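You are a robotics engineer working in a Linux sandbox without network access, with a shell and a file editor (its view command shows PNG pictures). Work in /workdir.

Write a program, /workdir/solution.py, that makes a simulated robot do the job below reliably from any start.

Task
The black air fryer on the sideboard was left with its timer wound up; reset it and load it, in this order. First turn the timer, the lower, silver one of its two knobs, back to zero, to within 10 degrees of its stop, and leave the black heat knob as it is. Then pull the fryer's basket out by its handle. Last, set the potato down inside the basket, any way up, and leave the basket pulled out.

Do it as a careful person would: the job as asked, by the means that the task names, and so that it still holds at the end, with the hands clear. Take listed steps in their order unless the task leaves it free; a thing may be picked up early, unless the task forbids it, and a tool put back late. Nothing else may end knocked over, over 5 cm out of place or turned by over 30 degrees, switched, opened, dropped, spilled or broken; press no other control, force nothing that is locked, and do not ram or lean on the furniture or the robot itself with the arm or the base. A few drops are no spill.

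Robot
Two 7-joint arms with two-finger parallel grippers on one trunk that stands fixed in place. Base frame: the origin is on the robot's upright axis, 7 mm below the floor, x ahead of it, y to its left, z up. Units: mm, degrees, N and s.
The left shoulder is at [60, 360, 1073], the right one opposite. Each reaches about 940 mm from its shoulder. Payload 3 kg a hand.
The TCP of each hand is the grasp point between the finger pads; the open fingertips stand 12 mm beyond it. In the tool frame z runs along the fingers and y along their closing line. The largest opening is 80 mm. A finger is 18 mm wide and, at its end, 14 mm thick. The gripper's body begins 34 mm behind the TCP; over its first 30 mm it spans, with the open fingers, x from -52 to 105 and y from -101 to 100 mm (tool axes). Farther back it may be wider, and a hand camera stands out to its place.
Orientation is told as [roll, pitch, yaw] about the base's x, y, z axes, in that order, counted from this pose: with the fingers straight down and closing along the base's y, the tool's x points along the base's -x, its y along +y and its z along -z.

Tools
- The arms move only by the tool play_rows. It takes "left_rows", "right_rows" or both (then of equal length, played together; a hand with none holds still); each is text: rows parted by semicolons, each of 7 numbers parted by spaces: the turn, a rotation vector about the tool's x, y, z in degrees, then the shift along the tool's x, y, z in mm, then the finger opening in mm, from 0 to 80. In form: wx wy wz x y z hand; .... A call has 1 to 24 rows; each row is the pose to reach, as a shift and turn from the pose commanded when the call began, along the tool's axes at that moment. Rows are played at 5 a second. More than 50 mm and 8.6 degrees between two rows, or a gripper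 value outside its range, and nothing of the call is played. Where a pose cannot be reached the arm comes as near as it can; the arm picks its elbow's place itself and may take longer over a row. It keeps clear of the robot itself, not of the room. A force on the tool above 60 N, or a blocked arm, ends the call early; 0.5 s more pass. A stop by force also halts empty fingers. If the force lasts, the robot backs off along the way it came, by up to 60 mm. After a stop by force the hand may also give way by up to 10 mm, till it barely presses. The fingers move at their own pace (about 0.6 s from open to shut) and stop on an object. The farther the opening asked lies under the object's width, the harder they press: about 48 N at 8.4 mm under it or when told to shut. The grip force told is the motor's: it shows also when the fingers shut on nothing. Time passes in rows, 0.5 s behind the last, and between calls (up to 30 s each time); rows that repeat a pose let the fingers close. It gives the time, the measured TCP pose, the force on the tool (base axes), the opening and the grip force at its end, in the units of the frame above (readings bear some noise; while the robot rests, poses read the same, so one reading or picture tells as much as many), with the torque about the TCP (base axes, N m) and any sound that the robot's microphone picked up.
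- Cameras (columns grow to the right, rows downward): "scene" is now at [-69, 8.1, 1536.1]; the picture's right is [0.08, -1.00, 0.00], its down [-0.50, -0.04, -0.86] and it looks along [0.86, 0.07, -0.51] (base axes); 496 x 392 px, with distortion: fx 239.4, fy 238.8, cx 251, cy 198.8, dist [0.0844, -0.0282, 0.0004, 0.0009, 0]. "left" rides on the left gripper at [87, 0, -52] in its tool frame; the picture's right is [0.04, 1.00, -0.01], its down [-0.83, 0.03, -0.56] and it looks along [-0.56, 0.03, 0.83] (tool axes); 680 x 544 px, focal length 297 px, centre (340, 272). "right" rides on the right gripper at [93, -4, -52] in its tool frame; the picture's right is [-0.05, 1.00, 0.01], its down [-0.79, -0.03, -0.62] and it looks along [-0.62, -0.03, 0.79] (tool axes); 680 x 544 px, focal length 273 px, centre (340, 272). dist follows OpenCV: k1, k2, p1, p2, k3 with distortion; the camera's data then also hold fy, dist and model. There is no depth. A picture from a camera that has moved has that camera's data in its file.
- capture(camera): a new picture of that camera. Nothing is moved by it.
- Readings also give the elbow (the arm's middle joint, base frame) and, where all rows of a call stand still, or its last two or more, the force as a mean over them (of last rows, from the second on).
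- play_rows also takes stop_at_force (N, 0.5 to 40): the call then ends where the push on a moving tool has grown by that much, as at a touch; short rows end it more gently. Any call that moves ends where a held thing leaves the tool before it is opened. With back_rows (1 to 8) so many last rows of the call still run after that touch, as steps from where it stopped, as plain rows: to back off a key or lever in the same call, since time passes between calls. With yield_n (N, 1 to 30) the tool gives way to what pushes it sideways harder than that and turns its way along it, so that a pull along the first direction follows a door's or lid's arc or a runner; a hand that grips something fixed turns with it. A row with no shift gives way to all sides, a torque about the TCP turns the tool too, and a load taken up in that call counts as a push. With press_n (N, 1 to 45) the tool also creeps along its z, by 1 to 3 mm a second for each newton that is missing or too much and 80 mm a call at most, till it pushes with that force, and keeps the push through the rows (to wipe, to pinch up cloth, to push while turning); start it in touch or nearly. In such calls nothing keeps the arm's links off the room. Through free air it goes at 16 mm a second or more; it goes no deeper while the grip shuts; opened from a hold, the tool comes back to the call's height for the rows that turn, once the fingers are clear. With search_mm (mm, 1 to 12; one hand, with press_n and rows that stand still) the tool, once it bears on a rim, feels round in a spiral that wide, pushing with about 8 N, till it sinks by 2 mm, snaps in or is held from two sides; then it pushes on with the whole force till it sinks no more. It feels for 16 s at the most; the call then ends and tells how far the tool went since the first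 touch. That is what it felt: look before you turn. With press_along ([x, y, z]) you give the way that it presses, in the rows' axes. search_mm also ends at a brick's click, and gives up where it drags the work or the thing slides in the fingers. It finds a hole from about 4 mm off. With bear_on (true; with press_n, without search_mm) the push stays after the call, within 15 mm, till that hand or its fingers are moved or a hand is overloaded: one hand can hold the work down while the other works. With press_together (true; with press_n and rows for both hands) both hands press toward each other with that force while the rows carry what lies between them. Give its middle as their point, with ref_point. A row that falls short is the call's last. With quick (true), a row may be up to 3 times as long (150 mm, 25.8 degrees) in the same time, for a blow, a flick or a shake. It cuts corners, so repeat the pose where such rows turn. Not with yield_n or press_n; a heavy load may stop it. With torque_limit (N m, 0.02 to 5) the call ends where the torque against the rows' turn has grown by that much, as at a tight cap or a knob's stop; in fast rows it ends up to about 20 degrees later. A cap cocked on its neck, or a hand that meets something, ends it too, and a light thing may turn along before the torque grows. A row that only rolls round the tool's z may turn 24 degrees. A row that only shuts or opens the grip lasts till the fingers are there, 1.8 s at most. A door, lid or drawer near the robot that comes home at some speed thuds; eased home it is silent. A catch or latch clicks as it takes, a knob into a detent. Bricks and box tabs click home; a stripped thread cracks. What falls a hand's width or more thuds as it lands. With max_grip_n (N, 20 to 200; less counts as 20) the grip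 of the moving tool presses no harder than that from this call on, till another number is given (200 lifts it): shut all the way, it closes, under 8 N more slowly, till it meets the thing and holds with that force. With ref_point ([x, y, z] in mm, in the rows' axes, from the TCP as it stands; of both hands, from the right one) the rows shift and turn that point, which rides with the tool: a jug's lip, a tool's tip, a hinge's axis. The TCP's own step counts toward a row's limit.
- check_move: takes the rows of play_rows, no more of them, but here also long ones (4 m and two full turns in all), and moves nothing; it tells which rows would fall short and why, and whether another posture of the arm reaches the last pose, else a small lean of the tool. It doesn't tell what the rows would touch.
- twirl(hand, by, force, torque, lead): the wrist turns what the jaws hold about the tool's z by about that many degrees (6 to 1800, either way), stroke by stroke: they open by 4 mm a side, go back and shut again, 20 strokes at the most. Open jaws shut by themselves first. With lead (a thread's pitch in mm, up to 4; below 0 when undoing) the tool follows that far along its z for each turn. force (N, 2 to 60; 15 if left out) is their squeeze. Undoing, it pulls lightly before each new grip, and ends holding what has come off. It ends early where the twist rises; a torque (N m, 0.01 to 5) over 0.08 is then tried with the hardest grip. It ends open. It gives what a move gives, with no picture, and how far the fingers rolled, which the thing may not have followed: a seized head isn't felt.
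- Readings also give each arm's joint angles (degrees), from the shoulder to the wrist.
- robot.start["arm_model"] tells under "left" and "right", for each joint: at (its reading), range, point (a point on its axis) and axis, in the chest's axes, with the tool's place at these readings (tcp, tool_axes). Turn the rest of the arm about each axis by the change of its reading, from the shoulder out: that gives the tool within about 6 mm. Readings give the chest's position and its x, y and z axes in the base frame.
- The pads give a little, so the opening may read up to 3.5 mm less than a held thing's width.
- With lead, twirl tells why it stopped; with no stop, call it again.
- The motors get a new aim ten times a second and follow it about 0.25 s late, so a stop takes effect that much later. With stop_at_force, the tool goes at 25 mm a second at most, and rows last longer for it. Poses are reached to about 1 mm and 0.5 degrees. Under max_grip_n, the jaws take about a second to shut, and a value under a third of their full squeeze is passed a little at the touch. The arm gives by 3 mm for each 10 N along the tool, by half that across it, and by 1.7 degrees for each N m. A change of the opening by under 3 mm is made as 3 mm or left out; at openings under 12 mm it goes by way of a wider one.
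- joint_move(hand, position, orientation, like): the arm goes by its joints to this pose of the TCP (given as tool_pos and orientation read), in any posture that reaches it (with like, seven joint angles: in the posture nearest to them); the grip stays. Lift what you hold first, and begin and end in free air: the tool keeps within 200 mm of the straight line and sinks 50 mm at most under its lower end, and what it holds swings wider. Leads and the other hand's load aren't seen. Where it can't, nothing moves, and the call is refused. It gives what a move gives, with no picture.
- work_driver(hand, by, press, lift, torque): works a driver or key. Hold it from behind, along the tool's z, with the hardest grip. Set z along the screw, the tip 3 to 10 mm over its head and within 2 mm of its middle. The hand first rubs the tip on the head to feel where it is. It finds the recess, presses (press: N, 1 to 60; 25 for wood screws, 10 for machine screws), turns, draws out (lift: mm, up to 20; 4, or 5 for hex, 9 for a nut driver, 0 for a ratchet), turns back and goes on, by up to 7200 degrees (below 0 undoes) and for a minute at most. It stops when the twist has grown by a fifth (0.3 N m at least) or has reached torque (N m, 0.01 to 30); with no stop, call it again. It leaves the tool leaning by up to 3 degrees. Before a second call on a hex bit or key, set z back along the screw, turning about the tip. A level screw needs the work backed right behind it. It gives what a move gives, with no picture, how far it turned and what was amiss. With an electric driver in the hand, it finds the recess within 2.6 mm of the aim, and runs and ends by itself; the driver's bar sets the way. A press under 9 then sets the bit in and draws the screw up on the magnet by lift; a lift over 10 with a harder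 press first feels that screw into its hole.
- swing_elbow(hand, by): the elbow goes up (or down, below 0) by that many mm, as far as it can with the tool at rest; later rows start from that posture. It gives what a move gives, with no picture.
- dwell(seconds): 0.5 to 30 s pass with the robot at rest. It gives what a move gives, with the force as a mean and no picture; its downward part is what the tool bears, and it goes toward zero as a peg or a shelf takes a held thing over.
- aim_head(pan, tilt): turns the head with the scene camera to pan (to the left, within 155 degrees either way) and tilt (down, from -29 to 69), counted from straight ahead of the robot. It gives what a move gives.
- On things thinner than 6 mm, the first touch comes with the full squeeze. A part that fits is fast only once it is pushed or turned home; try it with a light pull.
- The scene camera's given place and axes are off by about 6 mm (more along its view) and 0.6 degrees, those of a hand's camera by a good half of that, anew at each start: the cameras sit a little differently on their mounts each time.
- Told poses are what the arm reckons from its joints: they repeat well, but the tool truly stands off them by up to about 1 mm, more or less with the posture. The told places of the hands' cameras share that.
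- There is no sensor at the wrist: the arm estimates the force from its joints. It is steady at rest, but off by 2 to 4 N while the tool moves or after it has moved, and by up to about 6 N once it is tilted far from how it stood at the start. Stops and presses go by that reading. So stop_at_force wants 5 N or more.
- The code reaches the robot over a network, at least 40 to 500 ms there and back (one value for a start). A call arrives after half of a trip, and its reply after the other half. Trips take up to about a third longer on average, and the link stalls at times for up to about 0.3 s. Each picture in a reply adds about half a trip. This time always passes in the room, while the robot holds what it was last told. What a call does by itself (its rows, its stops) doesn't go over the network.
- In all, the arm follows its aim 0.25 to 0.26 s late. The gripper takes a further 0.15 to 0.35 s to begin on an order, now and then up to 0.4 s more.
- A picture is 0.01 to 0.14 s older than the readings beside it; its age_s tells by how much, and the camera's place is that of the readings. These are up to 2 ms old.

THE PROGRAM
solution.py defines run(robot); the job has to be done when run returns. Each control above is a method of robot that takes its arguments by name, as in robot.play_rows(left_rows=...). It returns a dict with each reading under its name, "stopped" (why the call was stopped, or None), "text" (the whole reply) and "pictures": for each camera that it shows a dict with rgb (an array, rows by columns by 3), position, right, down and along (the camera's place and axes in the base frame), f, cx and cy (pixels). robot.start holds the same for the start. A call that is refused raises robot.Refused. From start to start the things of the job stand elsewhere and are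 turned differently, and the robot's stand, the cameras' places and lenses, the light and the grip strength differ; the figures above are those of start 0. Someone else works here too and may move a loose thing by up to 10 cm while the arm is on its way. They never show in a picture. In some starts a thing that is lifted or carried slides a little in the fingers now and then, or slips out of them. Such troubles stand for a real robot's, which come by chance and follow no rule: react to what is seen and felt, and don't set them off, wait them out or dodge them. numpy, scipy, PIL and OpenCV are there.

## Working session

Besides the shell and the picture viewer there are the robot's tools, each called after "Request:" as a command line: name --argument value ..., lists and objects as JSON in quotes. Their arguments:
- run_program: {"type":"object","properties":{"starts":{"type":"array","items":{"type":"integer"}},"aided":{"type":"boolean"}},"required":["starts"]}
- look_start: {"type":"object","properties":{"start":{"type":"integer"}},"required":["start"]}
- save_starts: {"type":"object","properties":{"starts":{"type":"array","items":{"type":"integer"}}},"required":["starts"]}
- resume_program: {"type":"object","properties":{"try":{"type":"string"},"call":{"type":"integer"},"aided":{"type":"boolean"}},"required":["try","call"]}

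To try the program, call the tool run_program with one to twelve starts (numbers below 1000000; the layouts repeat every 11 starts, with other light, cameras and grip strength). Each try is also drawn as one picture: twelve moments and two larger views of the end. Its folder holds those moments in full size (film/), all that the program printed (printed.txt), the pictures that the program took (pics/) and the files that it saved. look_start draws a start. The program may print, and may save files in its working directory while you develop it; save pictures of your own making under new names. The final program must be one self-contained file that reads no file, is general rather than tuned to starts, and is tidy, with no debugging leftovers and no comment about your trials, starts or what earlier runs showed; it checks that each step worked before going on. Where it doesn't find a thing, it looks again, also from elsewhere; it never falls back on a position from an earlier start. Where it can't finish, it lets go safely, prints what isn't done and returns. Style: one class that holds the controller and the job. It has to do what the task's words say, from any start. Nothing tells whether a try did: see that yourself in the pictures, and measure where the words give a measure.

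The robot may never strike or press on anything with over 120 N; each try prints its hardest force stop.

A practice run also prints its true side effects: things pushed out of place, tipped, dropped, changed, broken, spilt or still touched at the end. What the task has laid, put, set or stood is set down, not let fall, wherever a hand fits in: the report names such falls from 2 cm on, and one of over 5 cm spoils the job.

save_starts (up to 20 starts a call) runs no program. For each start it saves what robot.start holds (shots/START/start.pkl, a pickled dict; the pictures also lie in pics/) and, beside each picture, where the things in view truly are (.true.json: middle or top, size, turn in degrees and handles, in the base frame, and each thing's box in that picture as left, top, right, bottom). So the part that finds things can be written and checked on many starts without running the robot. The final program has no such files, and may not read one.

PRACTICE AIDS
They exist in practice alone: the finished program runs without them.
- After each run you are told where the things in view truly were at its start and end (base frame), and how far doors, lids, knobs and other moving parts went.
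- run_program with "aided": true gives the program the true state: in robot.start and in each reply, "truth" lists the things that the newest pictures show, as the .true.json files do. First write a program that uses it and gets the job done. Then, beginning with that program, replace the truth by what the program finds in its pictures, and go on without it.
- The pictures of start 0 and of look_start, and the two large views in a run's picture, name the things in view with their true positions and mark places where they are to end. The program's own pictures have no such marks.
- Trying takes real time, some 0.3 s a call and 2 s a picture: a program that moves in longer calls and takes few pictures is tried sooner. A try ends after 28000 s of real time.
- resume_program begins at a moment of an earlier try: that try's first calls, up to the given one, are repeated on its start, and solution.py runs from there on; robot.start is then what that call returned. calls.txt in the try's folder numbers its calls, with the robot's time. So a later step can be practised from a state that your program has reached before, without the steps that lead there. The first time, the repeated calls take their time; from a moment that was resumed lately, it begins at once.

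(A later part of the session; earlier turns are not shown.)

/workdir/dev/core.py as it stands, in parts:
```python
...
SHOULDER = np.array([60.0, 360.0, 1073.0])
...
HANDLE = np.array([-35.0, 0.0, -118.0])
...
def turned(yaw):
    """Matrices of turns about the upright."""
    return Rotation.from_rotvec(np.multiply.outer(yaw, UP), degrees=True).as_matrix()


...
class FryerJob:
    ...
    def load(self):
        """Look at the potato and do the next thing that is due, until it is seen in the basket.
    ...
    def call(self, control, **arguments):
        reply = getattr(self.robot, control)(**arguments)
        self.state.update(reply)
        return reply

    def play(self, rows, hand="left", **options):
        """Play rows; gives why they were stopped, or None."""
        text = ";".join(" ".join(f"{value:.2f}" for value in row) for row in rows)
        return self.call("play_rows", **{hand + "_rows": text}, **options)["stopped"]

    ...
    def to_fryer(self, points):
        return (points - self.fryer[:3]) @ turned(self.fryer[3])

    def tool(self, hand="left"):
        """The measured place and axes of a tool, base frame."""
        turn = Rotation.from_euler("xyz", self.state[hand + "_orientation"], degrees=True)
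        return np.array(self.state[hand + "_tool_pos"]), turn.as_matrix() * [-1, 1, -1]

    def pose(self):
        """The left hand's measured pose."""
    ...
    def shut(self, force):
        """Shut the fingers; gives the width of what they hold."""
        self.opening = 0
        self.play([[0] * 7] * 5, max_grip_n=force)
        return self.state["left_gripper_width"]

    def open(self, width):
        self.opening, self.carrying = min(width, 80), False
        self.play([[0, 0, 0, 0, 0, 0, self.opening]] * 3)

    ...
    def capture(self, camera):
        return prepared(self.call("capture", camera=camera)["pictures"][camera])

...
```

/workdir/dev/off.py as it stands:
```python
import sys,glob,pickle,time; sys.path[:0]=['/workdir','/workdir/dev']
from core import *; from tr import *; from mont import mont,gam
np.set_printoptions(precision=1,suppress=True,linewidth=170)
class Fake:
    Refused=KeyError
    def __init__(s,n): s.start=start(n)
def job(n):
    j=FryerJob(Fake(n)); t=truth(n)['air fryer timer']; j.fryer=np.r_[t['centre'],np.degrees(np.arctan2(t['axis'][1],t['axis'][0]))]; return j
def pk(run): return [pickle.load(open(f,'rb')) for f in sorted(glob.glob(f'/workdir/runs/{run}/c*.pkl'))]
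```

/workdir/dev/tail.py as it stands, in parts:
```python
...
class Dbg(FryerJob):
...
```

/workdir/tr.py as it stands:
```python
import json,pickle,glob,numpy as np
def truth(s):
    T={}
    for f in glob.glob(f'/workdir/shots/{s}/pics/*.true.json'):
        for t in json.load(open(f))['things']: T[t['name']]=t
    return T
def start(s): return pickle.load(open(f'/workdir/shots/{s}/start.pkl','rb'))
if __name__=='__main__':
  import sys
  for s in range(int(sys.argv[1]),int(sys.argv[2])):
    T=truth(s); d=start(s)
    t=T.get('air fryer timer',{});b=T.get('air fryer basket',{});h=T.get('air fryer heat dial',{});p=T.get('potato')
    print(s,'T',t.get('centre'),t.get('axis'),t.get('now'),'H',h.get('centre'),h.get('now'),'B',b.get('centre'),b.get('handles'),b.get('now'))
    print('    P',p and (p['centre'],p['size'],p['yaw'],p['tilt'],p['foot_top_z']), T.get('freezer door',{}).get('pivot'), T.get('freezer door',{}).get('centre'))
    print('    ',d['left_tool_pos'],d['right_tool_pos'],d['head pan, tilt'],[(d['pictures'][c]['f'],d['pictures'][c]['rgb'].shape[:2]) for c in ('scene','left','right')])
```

View /workdir/m.png

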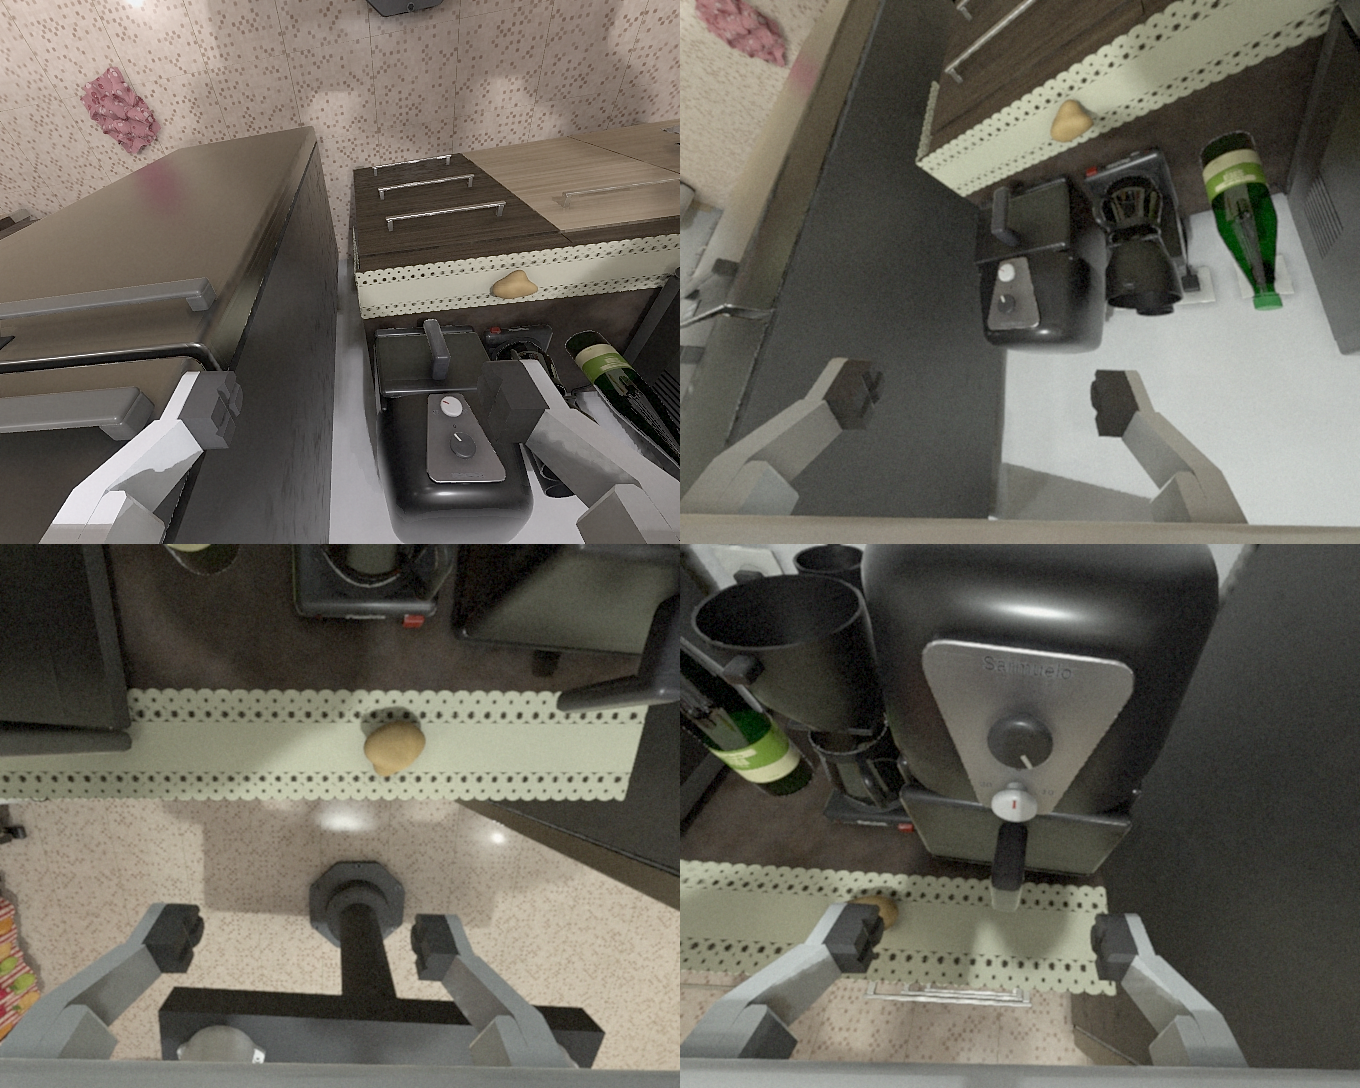

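```bash
cd /workdir && cat > dev/g1.py <<'E'
from off import *
import json
def pic(f):
    d=json.load(open(f+'.json')); d={k:(np.array(v) if isinstance(v,list) else v) for k,v in d.items()}; d['rgb']=cv2.imread(f+'.png')[...,::-1]; return d
R='runs/027_start61/pics/'
a=pic(R+'000_right'); print([k for k in a])
fr=np.array([833,-68,1083,0.8])
tof=lambda p,fr=fr:(p-fr[:3])@turned(fr[3])
def ray(p,u,v): return p['along']+(u-p['cx'])/p['f']*p['right']+(v-p['cy'])/p['f']*p['down']
def atz(p,u,v,z): r=ray(p,u,v); return p['position']+r*(z-p['position'][2])/r[2]
print('cam',tof(a['position']))
for z in (7,60): print('fridge corner bottom',tof(atz(a,315,127,z)))
for z in (1200,1230,1260): print('door gap corner',tof(atz(a,215,352,z)), 'handle end',tof(atz(a,205,280,z-60)),tof(atz(a,140,390,z+60)))
b=pic(R+'046_left'); print('foot',tof(atz(b,545,674-544,1083-215)))
for u,v in ((465,481),(465,495),(465,510),(465,525),(465,543)):
    print(v,[tof(atz(a,u,v,1083+z))[[0,2]] for z in (100,110,120,130)])
E
python3 dev/g1.py; python3 - <<'E'
import sys; sys.path[:0]=['/workdir','/workdir/dev']
from tr import *
t=truth(1)
for k,v in t.items():
    if 'fryer' in k or 'door' in k or 'filter' in k: print(k,v)
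m=start(1)['arm_model']['right']; print(m['range'])
E
```

```text
['position', 'right', 'down', 'along', 'f', 'cx', 'cy', 'age_s', 'rgb']
cam [-491.6 -138.4  282.4]
fridge corner bottom [ -287.5  -276.2 -1076. ]
fridge corner bottom [ -295.4  -270.8 -1023. ]
door gap corner [-302.3 -262.3  117. ] handle end [-335.1 -283.1   57. ] [-340.2 -274.6  177. ]
door gap corner [-336.6 -239.9  147. ] handle end [-355.9 -263.9   87. ] [-383.3 -235.8  207. ]
door gap corner [-371.  -217.4  177. ] handle end [-376.8 -244.6  117. ] [-426.4 -197.1  237. ]
foot [   3.4   -6.3 -215. ]
481 [array([ 20.6, 100. ]), array([ -7.5, 110. ]), array([-35.5, 120. ]), array([-63.6, 130. ])]
495 [array([ 73.6, 100. ]), array([ 42.7, 110. ]), array([ 11.7, 120. ]), array([-19.3, 130. ])]
510 [array([139.2, 100. ]), array([104.6, 110. ]), array([ 70., 120.]), array([ 35.4, 130. ])]
525 [array([216., 100.]), array([177.2, 110. ]), array([138.4, 120. ]), array([ 99.6, 130. ])]
543 [array([327.7, 100. ]), array([282.8, 110. ]), array([237.9, 120. ]), array([193., 130.])]
air fryer timer {'name': 'air fryer timer', 'centre': [627.0, 427.0, 1068.0], 'handles': [[625.0, 425.0, 1068.0]], 'moves': 'turns', 'axis': [0.8, 0.6, 0.0], 'pivot': [638.0, 435.0, 1068.0], 'now': 119.0, 'shut_open': [0.0, 270.0], 'box': [311, 365, 332, 389]}
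air fryer basket {'name': 'air fryer basket', 'centre': [685.0, 470.0, 942.0], 'handles': [[599.0, 406.0, 948.0]], 'moves': 'slides', 'axis': [-0.8, -0.6, 0.0], 'now': 0.0, 'shut_open': [0.0, 200.0], 'box': [281, 280, 401, 382]}
air fryer heat dial {'name': 'air fryer heat dial', 'centre': [630.0, 429.0, 1128.0], 'handles': [[628.0, 427.0, 1128.0]], 'moves': 'turns', 'axis': [0.8, 0.6, 0.0], 'pivot': [640.0, 437.0, 1128.0], 'now': 150.0, 'shut_open': [0.0, 180.0], 'box': [305, 405, 332, 438]}
filter basket {'name': 'filter basket', 'centre': [575.0, 656.0, 1068.0], 'size': [128.0, 146.0, 100.0], 'yaw': -49.0, 'tilt': 0, 'foot_top_z': [1018.0, 1118.0], 'box': [451, 327, 578, 434]}
freezer door {'name': 'freezer door', 'centre': [775.0, -178.0, 1413.0], 'handles': [[646.0, -107.0, 1240.0]], 'moves': 'turns', 'axis': [0.0, 0.0, 1.0], 'pivot': [954.0, -413.0, -7.0], 'now': 0.0, 'shut_open': [0.0, 100.0]}
[[-164.0, 164.0], [-99.0, 99.0], [-164.0, 164.0], [6.0, 174.0], [-164.0, 164.0], [-33.0, 179.0], [-209.0, 119.0]]
```

```bash
cd /workdir && cat > dev/g2.py <<'E'
from off import *
for n in range(11):
    j=job(n); r=j.to_fryer(SHOULDER*[1,-1,1]); l=j.to_fryer(SHOULDER)
    print(n,j.fryer,'R',r,[int(np.linalg.norm(r-p)) for p in ([80,-30,125],[30,-65,40],[15,-25,-20],HANDLE)],'L',l,int(np.linalg.norm(l-[80,30,125])))
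E
python3 dev/g2.py
cat dev/core.py dev/tail.py > solution.py; cat >> solution.py <<'E'
def at_handle(robot):
    robot.start['pictures'] = robot.capture(camera='left')['pictures']
    j = Dbg(robot); j.f = open('log.txt', 'w')
    p, a = j.tool(); yaw = np.degrees(np.arctan2(a[1, 2], a[0, 2]))
    j.fryer = np.r_[p - turned(yaw) @ HANDLE, yaw]; j.opening = 0
    return j
def tell(j, tag=''):
    r = j.call('dwell', seconds=0.5); F = np.array(r['left_contact_force']) @ turned(j.fryer[3]); T = np.array(r['left_wrist_torque']) @ turned(j.fryer[3])
    t = {x['name']: x for x in j.robot.capture(camera='left')['truth']}
    b = t.get('air fryer basket', {})
    print(tag, j.pose(), 'F', F, 'T', T, 'basket', b.get('now'), b.get('centre'), b.get('axis'))
def run(robot):
    j = at_handle(robot); s = j.pose(); tell(j, 'start')
    def step(dx, dz):
        j.play([[0, 0, 0, dz * k / 3, 0, dx * k / 3, 0] for k in (1, 2, 3)]); tell(j, f'{dx} {dz}')
    step(-4, 0); step(-4, 0); step(-4, 0)
    for k in range(4):
        step(0, -1.5); step(-5, 0)
    step(-10, 0)
E
```

```text
0 [ 866.   -90.  1082.    -9.2] R [-752.6 -395.1   -9. ] [918, 850, 852, 826] L [-867.5  315.6   -9. ] 998
1 [ 627.   427.  1068.    36.9] R [-925.8 -289.4    5. ] [1045, 982, 977, 944] L [-493.8  286.6    5. ] 639
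2 [ 789. -129. 1068.   -8.] R [-689.5 -330.8    5. ] [834, 767, 768, 743] L [-790.3  382.1    5. ] 946
3 [ 795.  -127.  1079.    -7.5] R [-698.4 -326.7   -6. ] [843, 775, 774, 747] L [-792.1  387.2   -6. ] 951
4 [ 810.  -124.  1072.    -1.7] R [-742.6 -258.4    1. ] [862, 797, 792, 762] L [-764.2  461.3    1. ] 956
5 [ 814.    -2.  1072.     2.9] R [-770.9 -319.9    1. ] [907, 841, 839, 811] L [-735.   399.2    1. ] 903
6 [ 833.   -68.  1083.     0.6] R [-775.9 -284.3  -10. ] [902, 836, 832, 800] L [-768.7  435.7  -10. ] 950
7 [ 823.   -35.  1080.     1.7] R [-772.4 -302.    -7. ] [904, 837, 834, 804] L [-750.8  417.7   -7. ] 926
8 [ 795.  -83. 1079.   -4.] R [-713.9 -327.6   -6. ] [857, 790, 789, 762] L [-764.1  390.6   -6. ] 927
9 [ 785.  -126.  1076.    -2.9] R [-712.4 -269.9   -3. ] [837, 771, 767, 738] L [-748.4  449.2   -3. ] 937
10 [ 758.  -167.  1069.    -5.8] R [-675.1 -262.2    4. ] [799, 733, 730, 702] L [-747.4  454.2    4. ] 937
```

Request:
resume_program --try "027_start61" --call 45 --aided true

```text
start 61: the program ran to its end; ended at 142 s after 39 calls; force stops 0; side effects: air fryer basket is still touched; picture: runs/029_start61/film.png
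truly, at the start (base frame, mm): air fryer timer middle [833.0, -68.0, 1083.0], turned to 118.9 degrees (shut 0.0, open 270.0); air fryer basket middle [905.0, -67.0, 958.0], slid to 0.0 (shut 0.0, open 200.0); potato middle [738.0, 96.0, 888.0], turned 36.0 degrees; toucan magnet middle [545.0, -475.0, 1514.0], turned -85.0 degrees; flower magnet middle [545.0, -469.0, 1590.0], turned -85.0 degrees; microwave power dial middle [686.0, 483.0, 1126.0], turned to 180.0 degrees (shut 0.0, open 180.0); blue plate magnet middle [551.0, -551.0, 1527.0], turned -85.0 degrees; air fryer heat dial middle [837.0, -68.0, 1143.0], turned to 150.0 degrees (shut 0.0, open 180.0); leaf magnet middle [550.0, -538.0, 1589.0], turned -85.0 degrees
truly, at the end (base frame, mm): air fryer timer middle [795.0, -69.0, 1083.0], turned to 0.0 degrees (shut 0.0, open 270.0); air fryer basket middle [866.0, -67.0, 958.0], slid to 0.7 (shut 0.0, open 200.0); potato middle [738.0, 96.0, 888.0], turned 36.0 degrees; air fryer heat dial middle [799.0, -69.0, 1143.0], turned to 150.0 degrees (shut 0.0, open 180.0); coffee maker switch middle [871.0, 92.0, 882.0], slid to -0.0 (shut 0.0, open 4.0); air fryer middle [951.0, -66.0, 1041.0], turned -89.0 degrees; coffee carafe middle [919.0, 147.0, 954.0], turned -85.0 degrees; filter basket middle [927.0, 147.0, 1083.0], turned -85.0 degrees; strawberry magnet middle [546.0, -488.0, 1444.0], turned -85.0 degrees; cutlery drawer middle [851.0, 23.0, 662.0], slid to 0.0 (shut 0.0, open 340.0); coffee maker middle [975.0, 151.0, 951.0], turned -85.0 degrees; toucan magnet middle [545.0, -475.0, 1514.0], turned -85.0 degrees; coffee maker tank middle [1043.0, 157.0, 1083.0], turned -85.0 degrees; flower magnet middle [545.0, -469.0, 1590.0], turned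 -85.0 degrees; blue plate magnet middle [551.0, -551.0, 1527.0], turned -85.0 degrees; lace runner middle [721.0, 296.0, 847.0], its own corners [[599.0, 996.0, 869.0], [697.0, -218.0, 625.0], [827.0, -207.0, 625.0], [729.0, 1007.0, 869.0]], 92% lying open
truly, parts that move: air fryer timer turns from 0 (shut) to 270 (open) degrees: 118.9 at the start, 0 to 118.9 on the way, 0 at the end; air fryer basket slides from 0 (shut) to 200 (open) mm: 0 at the start, 0 to 0.7 on the way, 0.7 at the end; microwave power dial turns from 0 (shut) to 180 (open) degrees: 180 at the start, 180 to 180 on the way, 180 at the end; air fryer heat dial turns from 0 (shut) to 180 (open) degrees: 150 at the start, 150 to 150 on the way, 150 at the end; freezer door turns from 0 (shut) to 100 (open) degrees: 0 at the start, 0 to 0 on the way, 0 at the end; coffee maker switch slides from 0 (shut) to 4 (open) mm: -0 at the start, -0 to -0 on the way, -0 at the end; microwave timer turns from 0 (shut) to 240 (open) degrees: 0 at the start, 0 to 0 on the way, 0 at the end; cutlery drawer slides from 0 (shut) to 340 (open) mm: 0 at the start, 0 to 0 on the way, 0 at the end
start [ -34.9   -0.  -118.    90.    -0.3   -0.2] F [ 0.5  2.5 -1.5] T [0.1 0.  0.7] basket 0.0 [905.0, -67.0, 958.0] [-1.0, -0.01, 0.0]
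-4 0 [ -35.    -0.  -118.    90.    -0.2   -0.1] F [12.1 -2.  -1.9] T [0.  0.1 0.6] basket 0.1 [905.0, -67.0, 958.0] [-1.0, -0.01, 0.0]
-4 0 [ -36.1    0.4 -118.1   90.     0.    -0. ] F [19.4 -3.3 -0.8] T [-0.3 -0.2 -0.5] basket 0.2 [904.0, -67.0, 958.0] [-1.0, -0.01, 0.0]
-4 0 [ -39.8    1.5 -118.    90.    -0.3   -0.2] F [20.5 -2.3 -1. ] T [ 0.1  0.4 -0.6] basket 0.3 [901.0, -66.0, 958.0] [-1.0, -0.01, 0.0]
0 -1.5 [ -40.     1.5 -118.    90.2   -0.3   -0.3] F [17.1 -1.  -1.1] T [0.1 0.1 0.4] basket 0.4 [900.0, -66.0, 958.0] [-1.0, -0.01, 0.0]
-5 0 [ -50.9   -0.5 -118.    90.2    0.2    0.1] F [5.9 2.8 2.1] T [0.1 0.2 0.4] basket 0.6 [890.0, -68.0, 958.0] [-1.0, -0.02, 0.0]
0 -1.5 [ -51.4   -1.1 -118.1   90.2    0.2    0.1] F [4.8 3.6 2.8] T [-0.6 -0.5 -0.8] basket 0.6 [889.0, -68.0, 958.0] [-1.0, -0.02, 0.0]
-5 0 [ -55.5   -0.4 -118.    90.2    0.2    0.1] F [6.3 2.  2.9] T [-0.6 -0.5 -0.6] basket 0.6 [885.0, -68.0, 958.0] [-1.0, -0.02, 0.0]
0 -1.5 [ -55.9   -0.5 -118.    90.2   -0.    -0. ] F [4.4 3.2 6.7] T [-0.6 -0.4 -0.7] basket 0.6 [885.0, -68.0, 958.0] [-1.0, -0.02, 0.0]
-5 0 [ -60.    -0.5 -118.    90.3   -0.    -0. ] F [4.9 2.7 5. ] T [-0.7 -0.7 -0.8] basket 0.7 [881.0, -67.0, 958.0] [-1.0, -0.02, 0.0]
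0 -1.5 [ -60.4   -0.6 -118.2   90.3    0.3    0.2] F [4.4 3.8 6.7] T [-0.5 -0.6 -0.6] basket 0.7 [880.0, -68.0, 958.0] [-1.0, -0.02, 0.0]
-5 0 [ -64.9   -0.2 -118.2   90.4    0.2    0.1] F [4.8 2.6 8. ] T [0.2 0.3 0.1] basket 0.7 [876.0, -67.0, 958.0] [-1.0, -0.02, 0.0]
-10 0 [ -74.6   -0.4 -118.1   90.4    0.3    0.2] F [6.8 2.6 7.3] T [-0.3 -0.1 -0.6] basket 0.7 [866.0, -67.0, 958.0] [-1.0, -0.02, 0.0]
```

```bash
cd /workdir && for r in runs/019_start52 runs/019_start50; do echo $r; sed -n '/>> slide_basket/,/<< slide_basket/p' $r/log.txt | grep -v "capture\|spot_\|plan_" | sed -E "s/ q \[[^]]*\]//; s/ +/ /g; s/array//g" | cut -c1-170 | tail -n +5; done
```

```text
runs/019_start52
<< fit_fryer None (([ 794.8, -82. , 1079.8, -3.6]), ([ 0.4, 5.5, -1. , 0.1, 0.1, -0.3])) 0.0s
 #57 play_ t110 [ -69.5 0.7 -118.8 90.1 0.7 0.4] F [-3.6 -0.7 0.9] w 60.0 
 #58 play_ t112 [ -35.2 -0.1 -117.8 90.1 -0.1 -0.1] F [-3.7 -1.8 -0.4] w 60.0 {'stop_at_force': 8} 
 #59 play_ t114 [ -35.1 0.2 -117.7 90. -0.3 -0.2] F [-3.5 -1.1 -0.1] w 30.0 {'max_grip_n': 80} 
 #60 play_ t117 [ -49.5 0.1 -117.7 90.1 -0.3 -0.2] F [11.3 -7.2 0. ] w 30.0 {'stop_at_force': 40} 
 #61 play_ t118 [ -58.7 0. -117.8 90.2 -0.3 -0.2] F [13.1 -6.6 0. ] w 30.0 {'stop_at_force': 8} 
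 #62 play_ t120 [ -59.5 0.3 -117.7 90.2 -0.3 -0.2] F [-2.9 -0.3 -0.1] w 60.0 
 #63 play_ t123 [-110.2 -0.5 42.4 90.1 -0.3 -0.2] F [-2.8 -1.5 0.1] w 80.0 
 #64 play_ t124 [-129.6 -0. 70.3 64.7 6. 4.9] F [-1.5 -0.3 0.1] w 80.0 
<< fit_fryer None (([ 794.7, -82. , 1079.8, -3.6]), ([ 0.4, 5.5, -1. , 0.1, 0.1, -0.3])) 0.0s
 #66 play_ t128 [ -92.9 0.6 -117.8 90.3 0.4 0.2] F [-3.3 -1.3 0.2] w 60.0 
 #67 play_ t130 [ -58.7 -0.4 -118.2 89.9 -0.4 -0.3] F [-3.5 0.3 0.8] w 60.0 {'stop_at_force': 8} 
 #68 play_ t132 [ -58.5 0. -118.3 89.9 -0.4 -0.3] F [-2.9 1.8 0.8] w 30.0 {'max_grip_n': 80} 
 #69 play_ t134 [ -71.7 0.1 -118.3 89.9 -0.3 -0.2] F [12. -4.4 0.8] w 30.0 {'stop_at_force': 40} 
 #70 play_ t140 [-143.6 0.3 -118.2 90. -0.1 -0.1] F [12.9 -3.5 1.5] w 30.0 {'stop_at_force': 8} 
 #71 play_ t145 [-214.3 0.4 -118. 90. -0.1 -0.1] F [12.2 -3.6 -1.1] w 30.0 {'stop_at_force': 8} 
 #72 play_ t148 [-236.7 1.1 -118. 90. -0.1 -0.1] F [-2.5 -0.9 2.2] w 30.0 {'stop_at_force': 8} stopped in row 9 (left hand): the force on the tool changed by as much as w
 #73 play_ t150 [-236.7 1.1 -118. 90. -0.3 -0.2] F [-3.4 -1.4 1. ] w 60.0 
 #74 play_ t152 [-282.7 1.2 42.4 90. -0.4 -0.3] F [-3.7 -2. 0.1] w 80.0 
 #75 play_ t154 [-129.2 0.1 69.5 65.1 6.3 5.3] F [-1.4 -2.4 1.2] w 80.0 
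<< fit_fryer None (([ 793.4, -81.9, 1079.8, -3.6]), ([ 0.4, 5.5, -1. , 0.1, 0.1, -0.3])) 0.0s
<< slide_basket None 199.9245077436768 68.9s
runs/019_start50
<< fit_fryer None (([ 833.4, -67.9, 1083.3, 0.9]), ([-2.3, 0.2, -4.8, -0.4, -0. , 0.2])) 0.0s
 #54 play_ t100 [ -71.2 0.7 -118. 89.9 0.4 0.2] F [ 2.4 -2.3 -1. ] w 60.0 
 #55 play_ t102 [ -34.1 -0.3 -117.7 89.9 -0.3 0.1] F [ 1.6 -2.6 -1.2] w 60.0 {'stop_at_force': 8} 
 #56 play_ t105 [ -34. 0.5 -117.7 89.9 -0.3 -0.2] F [ 1.2 -0.1 -0.5] w 29.9 {'max_grip_n': 80} 
 #57 play_ t107 [ -51.5 0.3 -117.6 90. -0.2 -0.1] F [ 8.6 0.6 -0.9] w 29.9 {'stop_at_force': 40} 
 #58 play_ t109 [ -58.2 0.4 -117.6 90. -0.3 -0.2] F [ 8.7 1.2 -0.8] w 29.9 {'stop_at_force': 8} 
 #59 play_ t111 [ -58.2 0.4 -117.6 90. -0.3 -0.2] F [ 1.8 -1.8 -0.9] w 60.0 
 #60 play_ t114 [-106. 0.6 42.1 89.8 -0.2 0.4] F [ 0.6 -2.7 -1.9] w 80.1 
 #61 play_ t115 [-130.9 -0.6 69.8 64.9 5.8 4.7] F [ 0.4 -3.7 -1.1] w 80.1 
<< fit_fryer None (([ 833.8, -68.2, 1083.7, 1. ]), ([-2.3, 0.2, -4.8, -0.4, -0. , 0.2])) 0.0s
 #63 play_ t119 [ -92.6 -0. -118.7 90.1 0.8 0.7] F [ 3.3 -2.5 -2.5] w 60.0 
 #64 play_ t121 [ -59.1 -0.6 -117.4 90.1 -0.2 -0.3] F [-0.1 -1.5 -0.5] w 60.0 {'stop_at_force': 8} 
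 #65 play_ t123 [ -59.2 0.1 -117.5 90.2 -0.2 -0.2] F [ 0.5 1.3 -0.4] w 29.9 {'max_grip_n': 80} 
 #66 play_ t125 [ -76.3 0. -117.1 90.2 -0.2 -0.1] F [ 8.9 -3.4 -1.8] w 29.9 {'stop_at_force': 40} 
 #67 play_ t131 [-147.1 0.4 -117.2 90.2 -0. -0. ] F [ 7.7 -1. -0.3] w 29.9 {'stop_at_force': 8} 
 #68 play_ t137 [-217.7 0.3 -117.2 90.2 -0. -0. ] F [ 8.7 -1.8 -2.5] w 29.9 {'stop_at_force': 8} 
 #69 play_ t139 [-235.5 0.5 -117.3 90.2 -0.2 -0.1] F [ 4.6 -1.1 -1.7] w 29.9 {'stop_at_force': 8} stopped in row 8 (left hand): the force on the tool changed by as much a
 #70 play_ t141 [-235.5 0.5 -117.3 90.2 -0.2 -0.1] F [ 3.8 -0.5 -1.8] w 60.0 
 #71 play_ t143 [-281.3 0.5 42.9 90.2 -0.2 -0.2] F [ 1. -0.6 -2.6] w 80.1 
 #72 play_ t145 [-129.4 0.6 70.3 65.2 5.8 5. ] F [-0.5 -0.9 -2. ] w 80.1 
<< fit_fryer None (([ 834.1, -68.6, 1083.7, 1.1]), ([-2.3, 0.2, -4.8, -0.4, -0. , 0.2])) 0.0s
<< slide_basket None 200.0 65.4s
```

View /workdir/runs/029_start61/film.png

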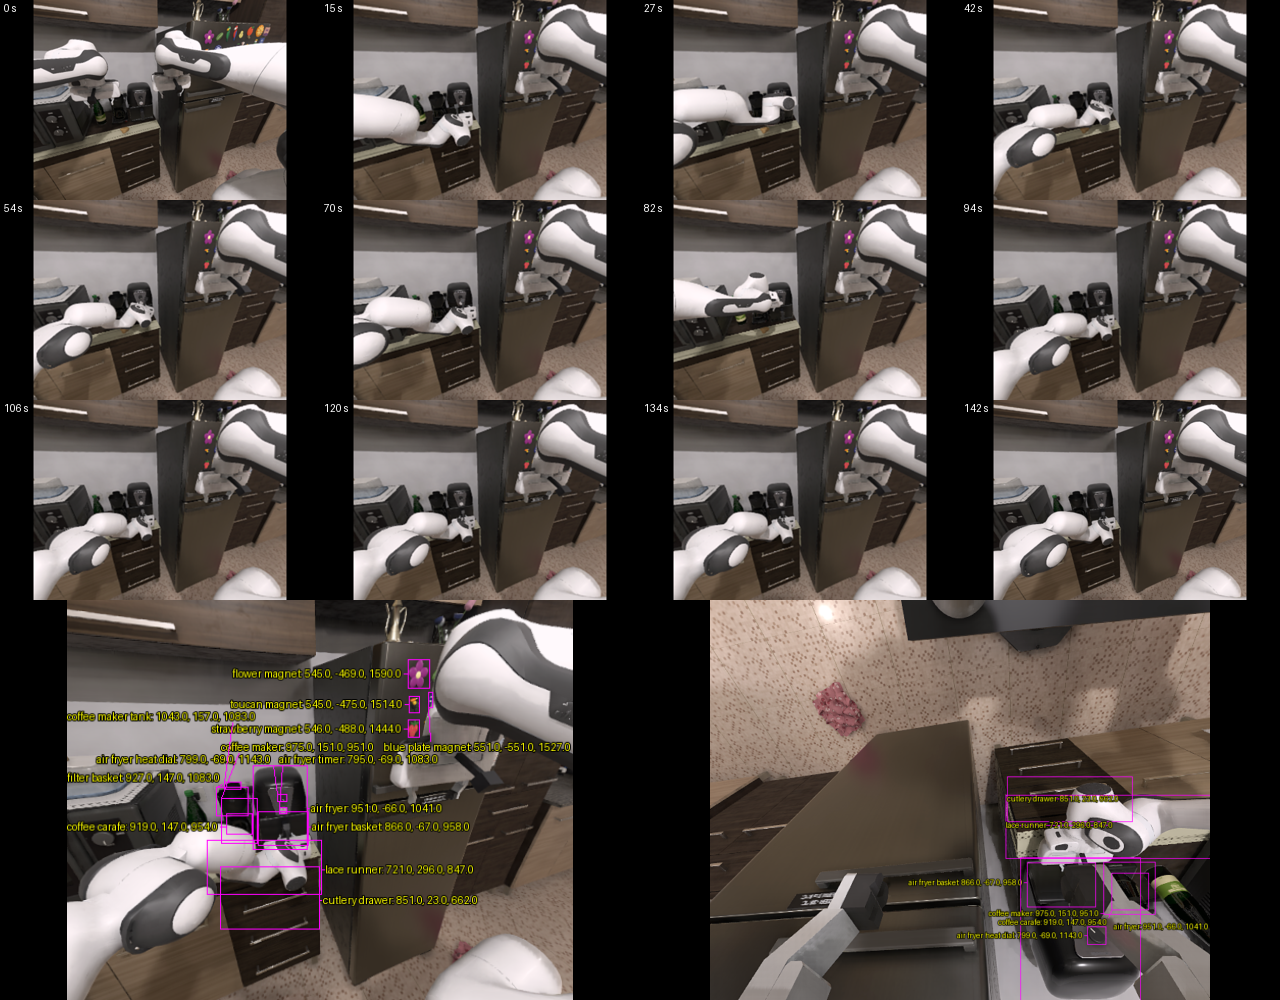

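```bash
cd /workdir && sed -n '/^def at_handle/,/^def run/p' solution.py | head -n -1 > dev/h.py && cat dev/core.py dev/tail.py dev/h.py > solution.py; cat >> solution.py <<'E'
def run(robot):
    j = at_handle(robot); s = j.pose(); tell(j, 'start')
    def step(dx, dz):
        j.play([[0, 0, 0, dz * k / 4, 0, dx * k / 4, 0] for k in (1, 2, 3, 4)]); tell(j, f'{dx} {dz}')
    step(0, -3); step(0, -3); step(0, -3); step(0, -3)
    for k in range(5): step(-4, 0)
    step(-10, 0)
E
```

```text
(no output)
```

Request:
resume_program --try "027_start61" --call 45 --aided true

```text
start 61: the program ran to its end; ended at 137 s after 33 calls; force stops 0; side effects: air fryer basket is still touched; picture: runs/030_start61/film.png
truly, at the start (base frame, mm): air fryer timer middle [833.0, -68.0, 1083.0], turned to 118.9 degrees (shut 0.0, open 270.0); air fryer basket middle [905.0, -67.0, 958.0], slid to 0.0 (shut 0.0, open 200.0); potato middle [738.0, 96.0, 888.0], turned 36.0 degrees; toucan magnet middle [545.0, -475.0, 1514.0], turned -85.0 degrees; flower magnet middle [545.0, -469.0, 1590.0], turned -85.0 degrees; microwave power dial middle [686.0, 483.0, 1126.0], turned to 180.0 degrees (shut 0.0, open 180.0); blue plate magnet middle [551.0, -551.0, 1527.0], turned -85.0 degrees; air fryer heat dial middle [837.0, -68.0, 1143.0], turned to 150.0 degrees (shut 0.0, open 180.0); leaf magnet middle [550.0, -538.0, 1589.0], turned -85.0 degrees
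truly, at the end (base frame, mm): air fryer timer middle [831.0, -67.0, 1083.0], turned to 0.0 degrees (shut 0.0, open 270.0); air fryer basket middle [887.0, -67.0, 958.0], slid to 15.6 (shut 0.0, open 200.0); air fryer heat dial middle [835.0, -67.0, 1143.0], turned to 150.0 degrees (shut 0.0, open 180.0); coffee maker switch middle [871.0, 92.0, 882.0], slid to -0.0 (shut 0.0, open 4.0); air fryer middle [988.0, -66.0, 1041.0], turned -90.0 degrees; coffee carafe middle [919.0, 147.0, 954.0], turned -85.0 degrees; filter basket middle [927.0, 147.0, 1083.0], turned -85.0 degrees; strawberry magnet middle [546.0, -488.0, 1444.0], turned -85.0 degrees; coffee maker middle [975.0, 151.0, 951.0], turned -85.0 degrees; cutlery drawer middle [851.0, 23.0, 662.0], slid to 0.0 (shut 0.0, open 340.0); toucan magnet middle [545.0, -475.0, 1514.0], turned -85.0 degrees; coffee maker tank middle [1043.0, 157.0, 1083.0], turned -85.0 degrees; flower magnet middle [545.0, -469.0, 1590.0], turned -85.0 degrees; blue plate magnet middle [551.0, -551.0, 1527.0], turned -85.0 degrees; lace runner middle [722.0, 296.0, 847.0], its own corners [[599.0, 996.0, 869.0], [699.0, -217.0, 625.0], [828.0, -206.0, 625.0], [729.0, 1007.0, 869.0]], 92% lying open; leaf magnet middle [550.0, -538.0, 1589.0], turned -85.0 degrees
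truly, parts that move: air fryer timer turns from 0 (shut) to 270 (open) degrees: 118.9 at the start, 0 to 118.9 on the way, 0 at the end; air fryer basket slides from 0 (shut) to 200 (open) mm: 0 at the start, 0 to 15.6 on the way, 15.6 at the end; microwave power dial turns from 0 (shut) to 180 (open) degrees: 180 at the start, 180 to 180 on the way, 180 at the end; air fryer heat dial turns from 0 (shut) to 180 (open) degrees: 150 at the start, 150 to 150 on the way, 150 at the end; coffee maker switch slides from 0 (shut) to 4 (open) mm: -0 at the start, -0 to -0 on the way, -0 at the end; cutlery drawer slides from 0 (shut) to 340 (open) mm: 0 at the start, 0 to 0 on the way, 0 at the end
start [ -34.9   -0.  -118.    90.    -0.3   -0.2] F [ 0.5  2.5 -1.5] T [0.1 0.  0.7] basket 0.0 [905.0, -67.0, 958.0] [-1.0, -0.01, 0.0]
0 -3 [ -34.9   -0.  -118.    90.    -0.3   -0.2] F [0.7 3.5 1.8] T [-0.6 -0.5 -0.8] basket -0.0 [905.0, -67.0, 958.0] [-1.0, -0.01, 0.0]
0 -3 [ -34.8   -0.  -118.1   90.1   -0.3   -0.2] F [-1.6  2.9  7.4] T [0.3 0.3 0.6] basket -0.0 [905.0, -67.0, 958.0] [-1.0, -0.01, 0.0]
0 -3 [ -34.7   -0.  -118.2   90.3   -0.3   -0.2] F [-2.2  5.  10.6] T [-0.4 -0.4 -0.7] basket -0.0 [905.0, -67.0, 958.0] [-1.0, -0.01, 0.0]
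0 -3 [ -34.6   -0.  -118.4   90.6   -0.2   -0.1] F [-4.   4.3 16.1] T [0.3 0.3 0.6] basket -0.0 [905.0, -67.0, 958.0] [-1.0, -0.01, 0.0]
-4 0 [ -34.6   -0.  -118.5   90.7   -0.2   -0.1] F [ 7.5  1.8 13. ] T [-0.5 -0.6 -0.7] basket 0.0 [905.0, -67.0, 958.0] [-1.0, -0.01, 0.0]
-4 0 [ -34.8   -0.  -118.5   90.9    0.     0. ] F [18.5 -4.3 13. ] T [0.2 0.3 0.5] basket 0.1 [905.0, -67.0, 958.0] [-1.0, -0.01, 0.0]
-4 0 [ -36.2    0.3 -118.8   90.8    0.2    0.1] F [25.5 -5.4 10.5] T [-0.4 -0.7 -0.5] basket 0.5 [904.0, -67.0, 958.0] [-1.0, -0.01, 0.0]
-4 0 [ -39.3    1.  -118.7   90.8    0.     0. ] F [27.9 -3.9 10.4] T [-0.3 -0.7 -0.5] basket 2.3 [901.0, -67.0, 958.0] [-1.0, -0.01, 0.0]
-4 0 [ -43.9    1.1 -118.6   90.9    0.2    0.1] F [27.4 -4.3 11. ] T [-0.2 -0.6 -0.4] basket 6.7 [896.0, -67.0, 958.0] [-1.0, -0.01, 0.0]
-10 0 [ -52.9    1.1 -118.8   90.9    0.3    0.2] F [26.3 -3.6 12.9] T [0.4 0.3 0.4] basket 15.6 [887.0, -67.0, 958.0] [-1.0, -0.01, 0.0]
```

```bash
cd /workdir && cat dev/core.py dev/tail.py dev/h.py > solution.py; cat >> solution.py <<'E'
def run(robot):
    j = at_handle(robot); s = j.pose()
    def step(dx, dz, n=4):
        j.play([[0, 0, 0, dz * k / n, 0, dx * k / n, 0] for k in range(1, n + 1)]); tell(j, f'{dx} {dz}')
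    step(0, -12); step(-12, 0)
    for k in range(10): step(-19.5, 0, 6)
    j.open(60); tell(j)
E
```

```text
(no output)
```

Request:
resume_program --try "027_start61" --call 45 --aided true

```text
start 61: the program ran to its end; ended at 151 s after 40 calls; force stops 0; side effects: air fryer was pushed out of place; runner was pushed out of place; the hand isn't clear of air fryer basket; picture: runs/031_start61/film.png
truly, at the start (base frame, mm): air fryer timer middle [833.0, -68.0, 1083.0], turned to 118.9 degrees (shut 0.0, open 270.0); air fryer basket middle [905.0, -67.0, 958.0], slid to 0.0 (shut 0.0, open 200.0); potato middle [738.0, 96.0, 888.0], turned 36.0 degrees; toucan magnet middle [545.0, -475.0, 1514.0], turned -85.0 degrees; flower magnet middle [545.0, -469.0, 1590.0], turned -85.0 degrees; microwave power dial middle [686.0, 483.0, 1126.0], turned to 180.0 degrees (shut 0.0, open 180.0); blue plate magnet middle [551.0, -551.0, 1527.0], turned -85.0 degrees; air fryer heat dial middle [837.0, -68.0, 1143.0], turned to 150.0 degrees (shut 0.0, open 180.0); leaf magnet middle [550.0, -538.0, 1589.0], turned -85.0 degrees
truly, at the end (base frame, mm): air fryer timer middle [692.0, -53.0, 1083.0], turned to 0.0 degrees (shut 0.0, open 270.0); air fryer basket middle [730.0, -51.0, 958.0], slid to 34.2 (shut 0.0, open 200.0); potato middle [738.0, 99.0, 889.0], turned 43.0 degrees; air fryer heat dial middle [696.0, -53.0, 1143.0], turned to 150.0 degrees (shut 0.0, open 180.0); air fryer middle [848.0, -47.0, 1041.0], turned -88.0 degrees; strawberry magnet middle [546.0, -488.0, 1444.0], turned -85.0 degrees; toucan magnet middle [545.0, -475.0, 1514.0], turned -85.0 degrees; flower magnet middle [545.0, -469.0,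 1590.0], turned -85.0 degrees; blue plate magnet middle [551.0, -551.0, 1527.0], turned -85.0 degrees; coffee carafe middle [919.0, 147.0, 954.0], turned -85.0 degrees; cutlery drawer middle [851.0, 23.0, 662.0], slid to 0.0 (shut 0.0, open 340.0); leaf magnet middle [550.0, -538.0, 1589.0], turned -85.0 degrees; filter basket middle [927.0, 148.0, 1083.0], turned -85.0 degrees; freezer door middle [594.0, -643.0, 1429.0], turned to 0.0 degrees (shut 0.0, open 100.0)
truly, parts that move: air fryer timer turns from 0 (shut) to 270 (open) degrees: 118.9 at the start, 0 to 118.9 on the way, 0 at the end; air fryer basket slides from 0 (shut) to 200 (open) mm: 0 at the start, 0 to 34.2 on the way, 34.2 at the end; microwave power dial turns from 0 (shut) to 180 (open) degrees: 180 at the start, 180 to 180 on the way, 180 at the end; air fryer heat dial turns from 0 (shut) to 180 (open) degrees: 150 at the start, 150 to 150 on the way, 150 at the end; coffee maker switch slides from 0 (shut) to 4 (open) mm: -0 at the start, -0 to -0 on the way, -0 at the end; cutlery drawer slides from 0 (shut) to 340 (open) mm: 0 at the start, 0 to 0 on the way, 0 at the end; freezer door turns from 0 (shut) to 100 (open) degrees: 0 at the start, 0 to 0 on the way, 0 at the end
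0 -12 [ -34.9   -0.  -118.1   90.5   -0.3   -0.2] F [-3.4  5.1 14.7] T [-0.5 -0.6 -0.7] basket -0.0 [905.0, -67.0, 958.0] [-1.0, -0.01, 0.0]
-12 0 [ -36.1    0.2 -118.2   90.7   -0.2   -0.1] F [25.8 -5.7  9.1] T [-0.4 -0.8 -0.5] basket 0.6 [904.0, -67.0, 958.0] [-1.0, -0.01, 0.0]
-19.5 0 [ -54.2    2.  -118.4   90.9   -0.    -0. ] F [26.8 -1.4 12.9] T [-0.2 -0.3 -0.4] basket 14.6 [886.0, -67.0, 958.0] [-1.0, 0.0, 0.0]
-19.5 0 [ -82.3    0.3 -118.9   90.8    0.     0.1] F [ 6.7  2.3 16.3] T [0.1 0.5 0.3] basket 31.2 [858.0, -68.0, 958.0] [-1.0, -0.01, 0.0]
-19.5 0 [-102.5   -0.4 -118.9   90.7    0.3    0.2] F [ 4.5  4.  14.5] T [-0.6 -0.4 -0.8] basket 31.2 [838.0, -68.0, 958.0] [-1.0, -0.02, 0.0]
-19.5 0 [-120.8   -0.  -119.1   90.8   -0.    -0. ] F [ 7.3  1.8 16.4] T [-0.   0.4  0.3] basket 31.3 [820.0, -68.0, 958.0] [-1.0, -0.02, 0.0]
-19.5 0 [-139.7   -0.1 -119.2   90.8    0.2    0.1] F [ 7.5  2.  16.3] T [0.1 0.1 0.5] basket 31.3 [801.0, -68.0, 958.0] [-1.0, -0.02, 0.0]
-19.5 0 [-159.2    0.8 -119.5   90.8    0.3    0.1] F [ 6.4  0.6 17.5] T [0.2 0.3 0.5] basket 31.4 [781.0, -68.0, 958.0] [-1.0, -0.02, 0.0]
-19.5 0 [-178.4    0.9 -119.6   90.7    0.6    0.3] F [ 7.9  1.3 14.7] T [-0.3 -0.4  0. ] basket 31.4 [762.0, -68.0, 958.0] [-1.0, -0.02, 0.0]
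-19.5 0 [-196.6    1.5 -119.7   90.6    1.1    0.6] F [11.1  3.8 16.2] T [0.  0.3 0.3] basket 31.5 [744.0, -67.0, 958.0] [-1.0, -0.03, 0.0]
-19.5 0 [-211.2    4.6 -120.1   90.8    2.2    1.3] F [20.3  4.1 15.1] T [-0.1 -0.1  0.3] basket 31.6 [729.0, -62.0, 958.0] [-1.0, -0.04, 0.0]
-19.5 0 [-229.3    7.1 -123.5   91.5    2.7    1.6] F [22.5  7.4  7.4] T [ 0.  -0.6  0.7] basket 34.1 [712.0, -59.0, 958.0] [-1.0, -0.05, -0.04]
 [-229.8    7.  -123.2   91.5    2.9    1.8] F [ 0.2  0.5 -1.9] T [-0.2 -0.2  0.4] basket 34.2 [730.0, -51.0, 958.0] [-1.0, -0.03, 0.0]
```

```bash
cd /workdir && sed -i "s/'T', T, //; s/, b.get('axis'))/, b.get('axis')[1:])/" dev/h.py && cat dev/core.py dev/tail.py dev/h.py > solution.py; cat >> solution.py <<'E'
def run(robot):
    j = at_handle(robot); s = j.pose()
    def step(dx, dz, n=4):
        j.play([[0, 0, 0, dz * k / n, 0, dx * k / n, 0] for k in range(1, n + 1)]); tell(j, f'{dx} {dz} {j.state["left_contact_force"][0]}')
    step(-8, 0); step(-3, 0); step(-3, 0); step(-3, 0); step(-3, 0); step(-3, 0)
    j.open(60); j.call('dwell', seconds=3); j.shut(80); tell(j, 'regrip')
    step(-4, 0); step(-4, 0)
    for k in range(6): step(6, 0)
    step(-6, 0); step(-6, 0); step(-6, 0)
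E
```

```text
(no output)
```

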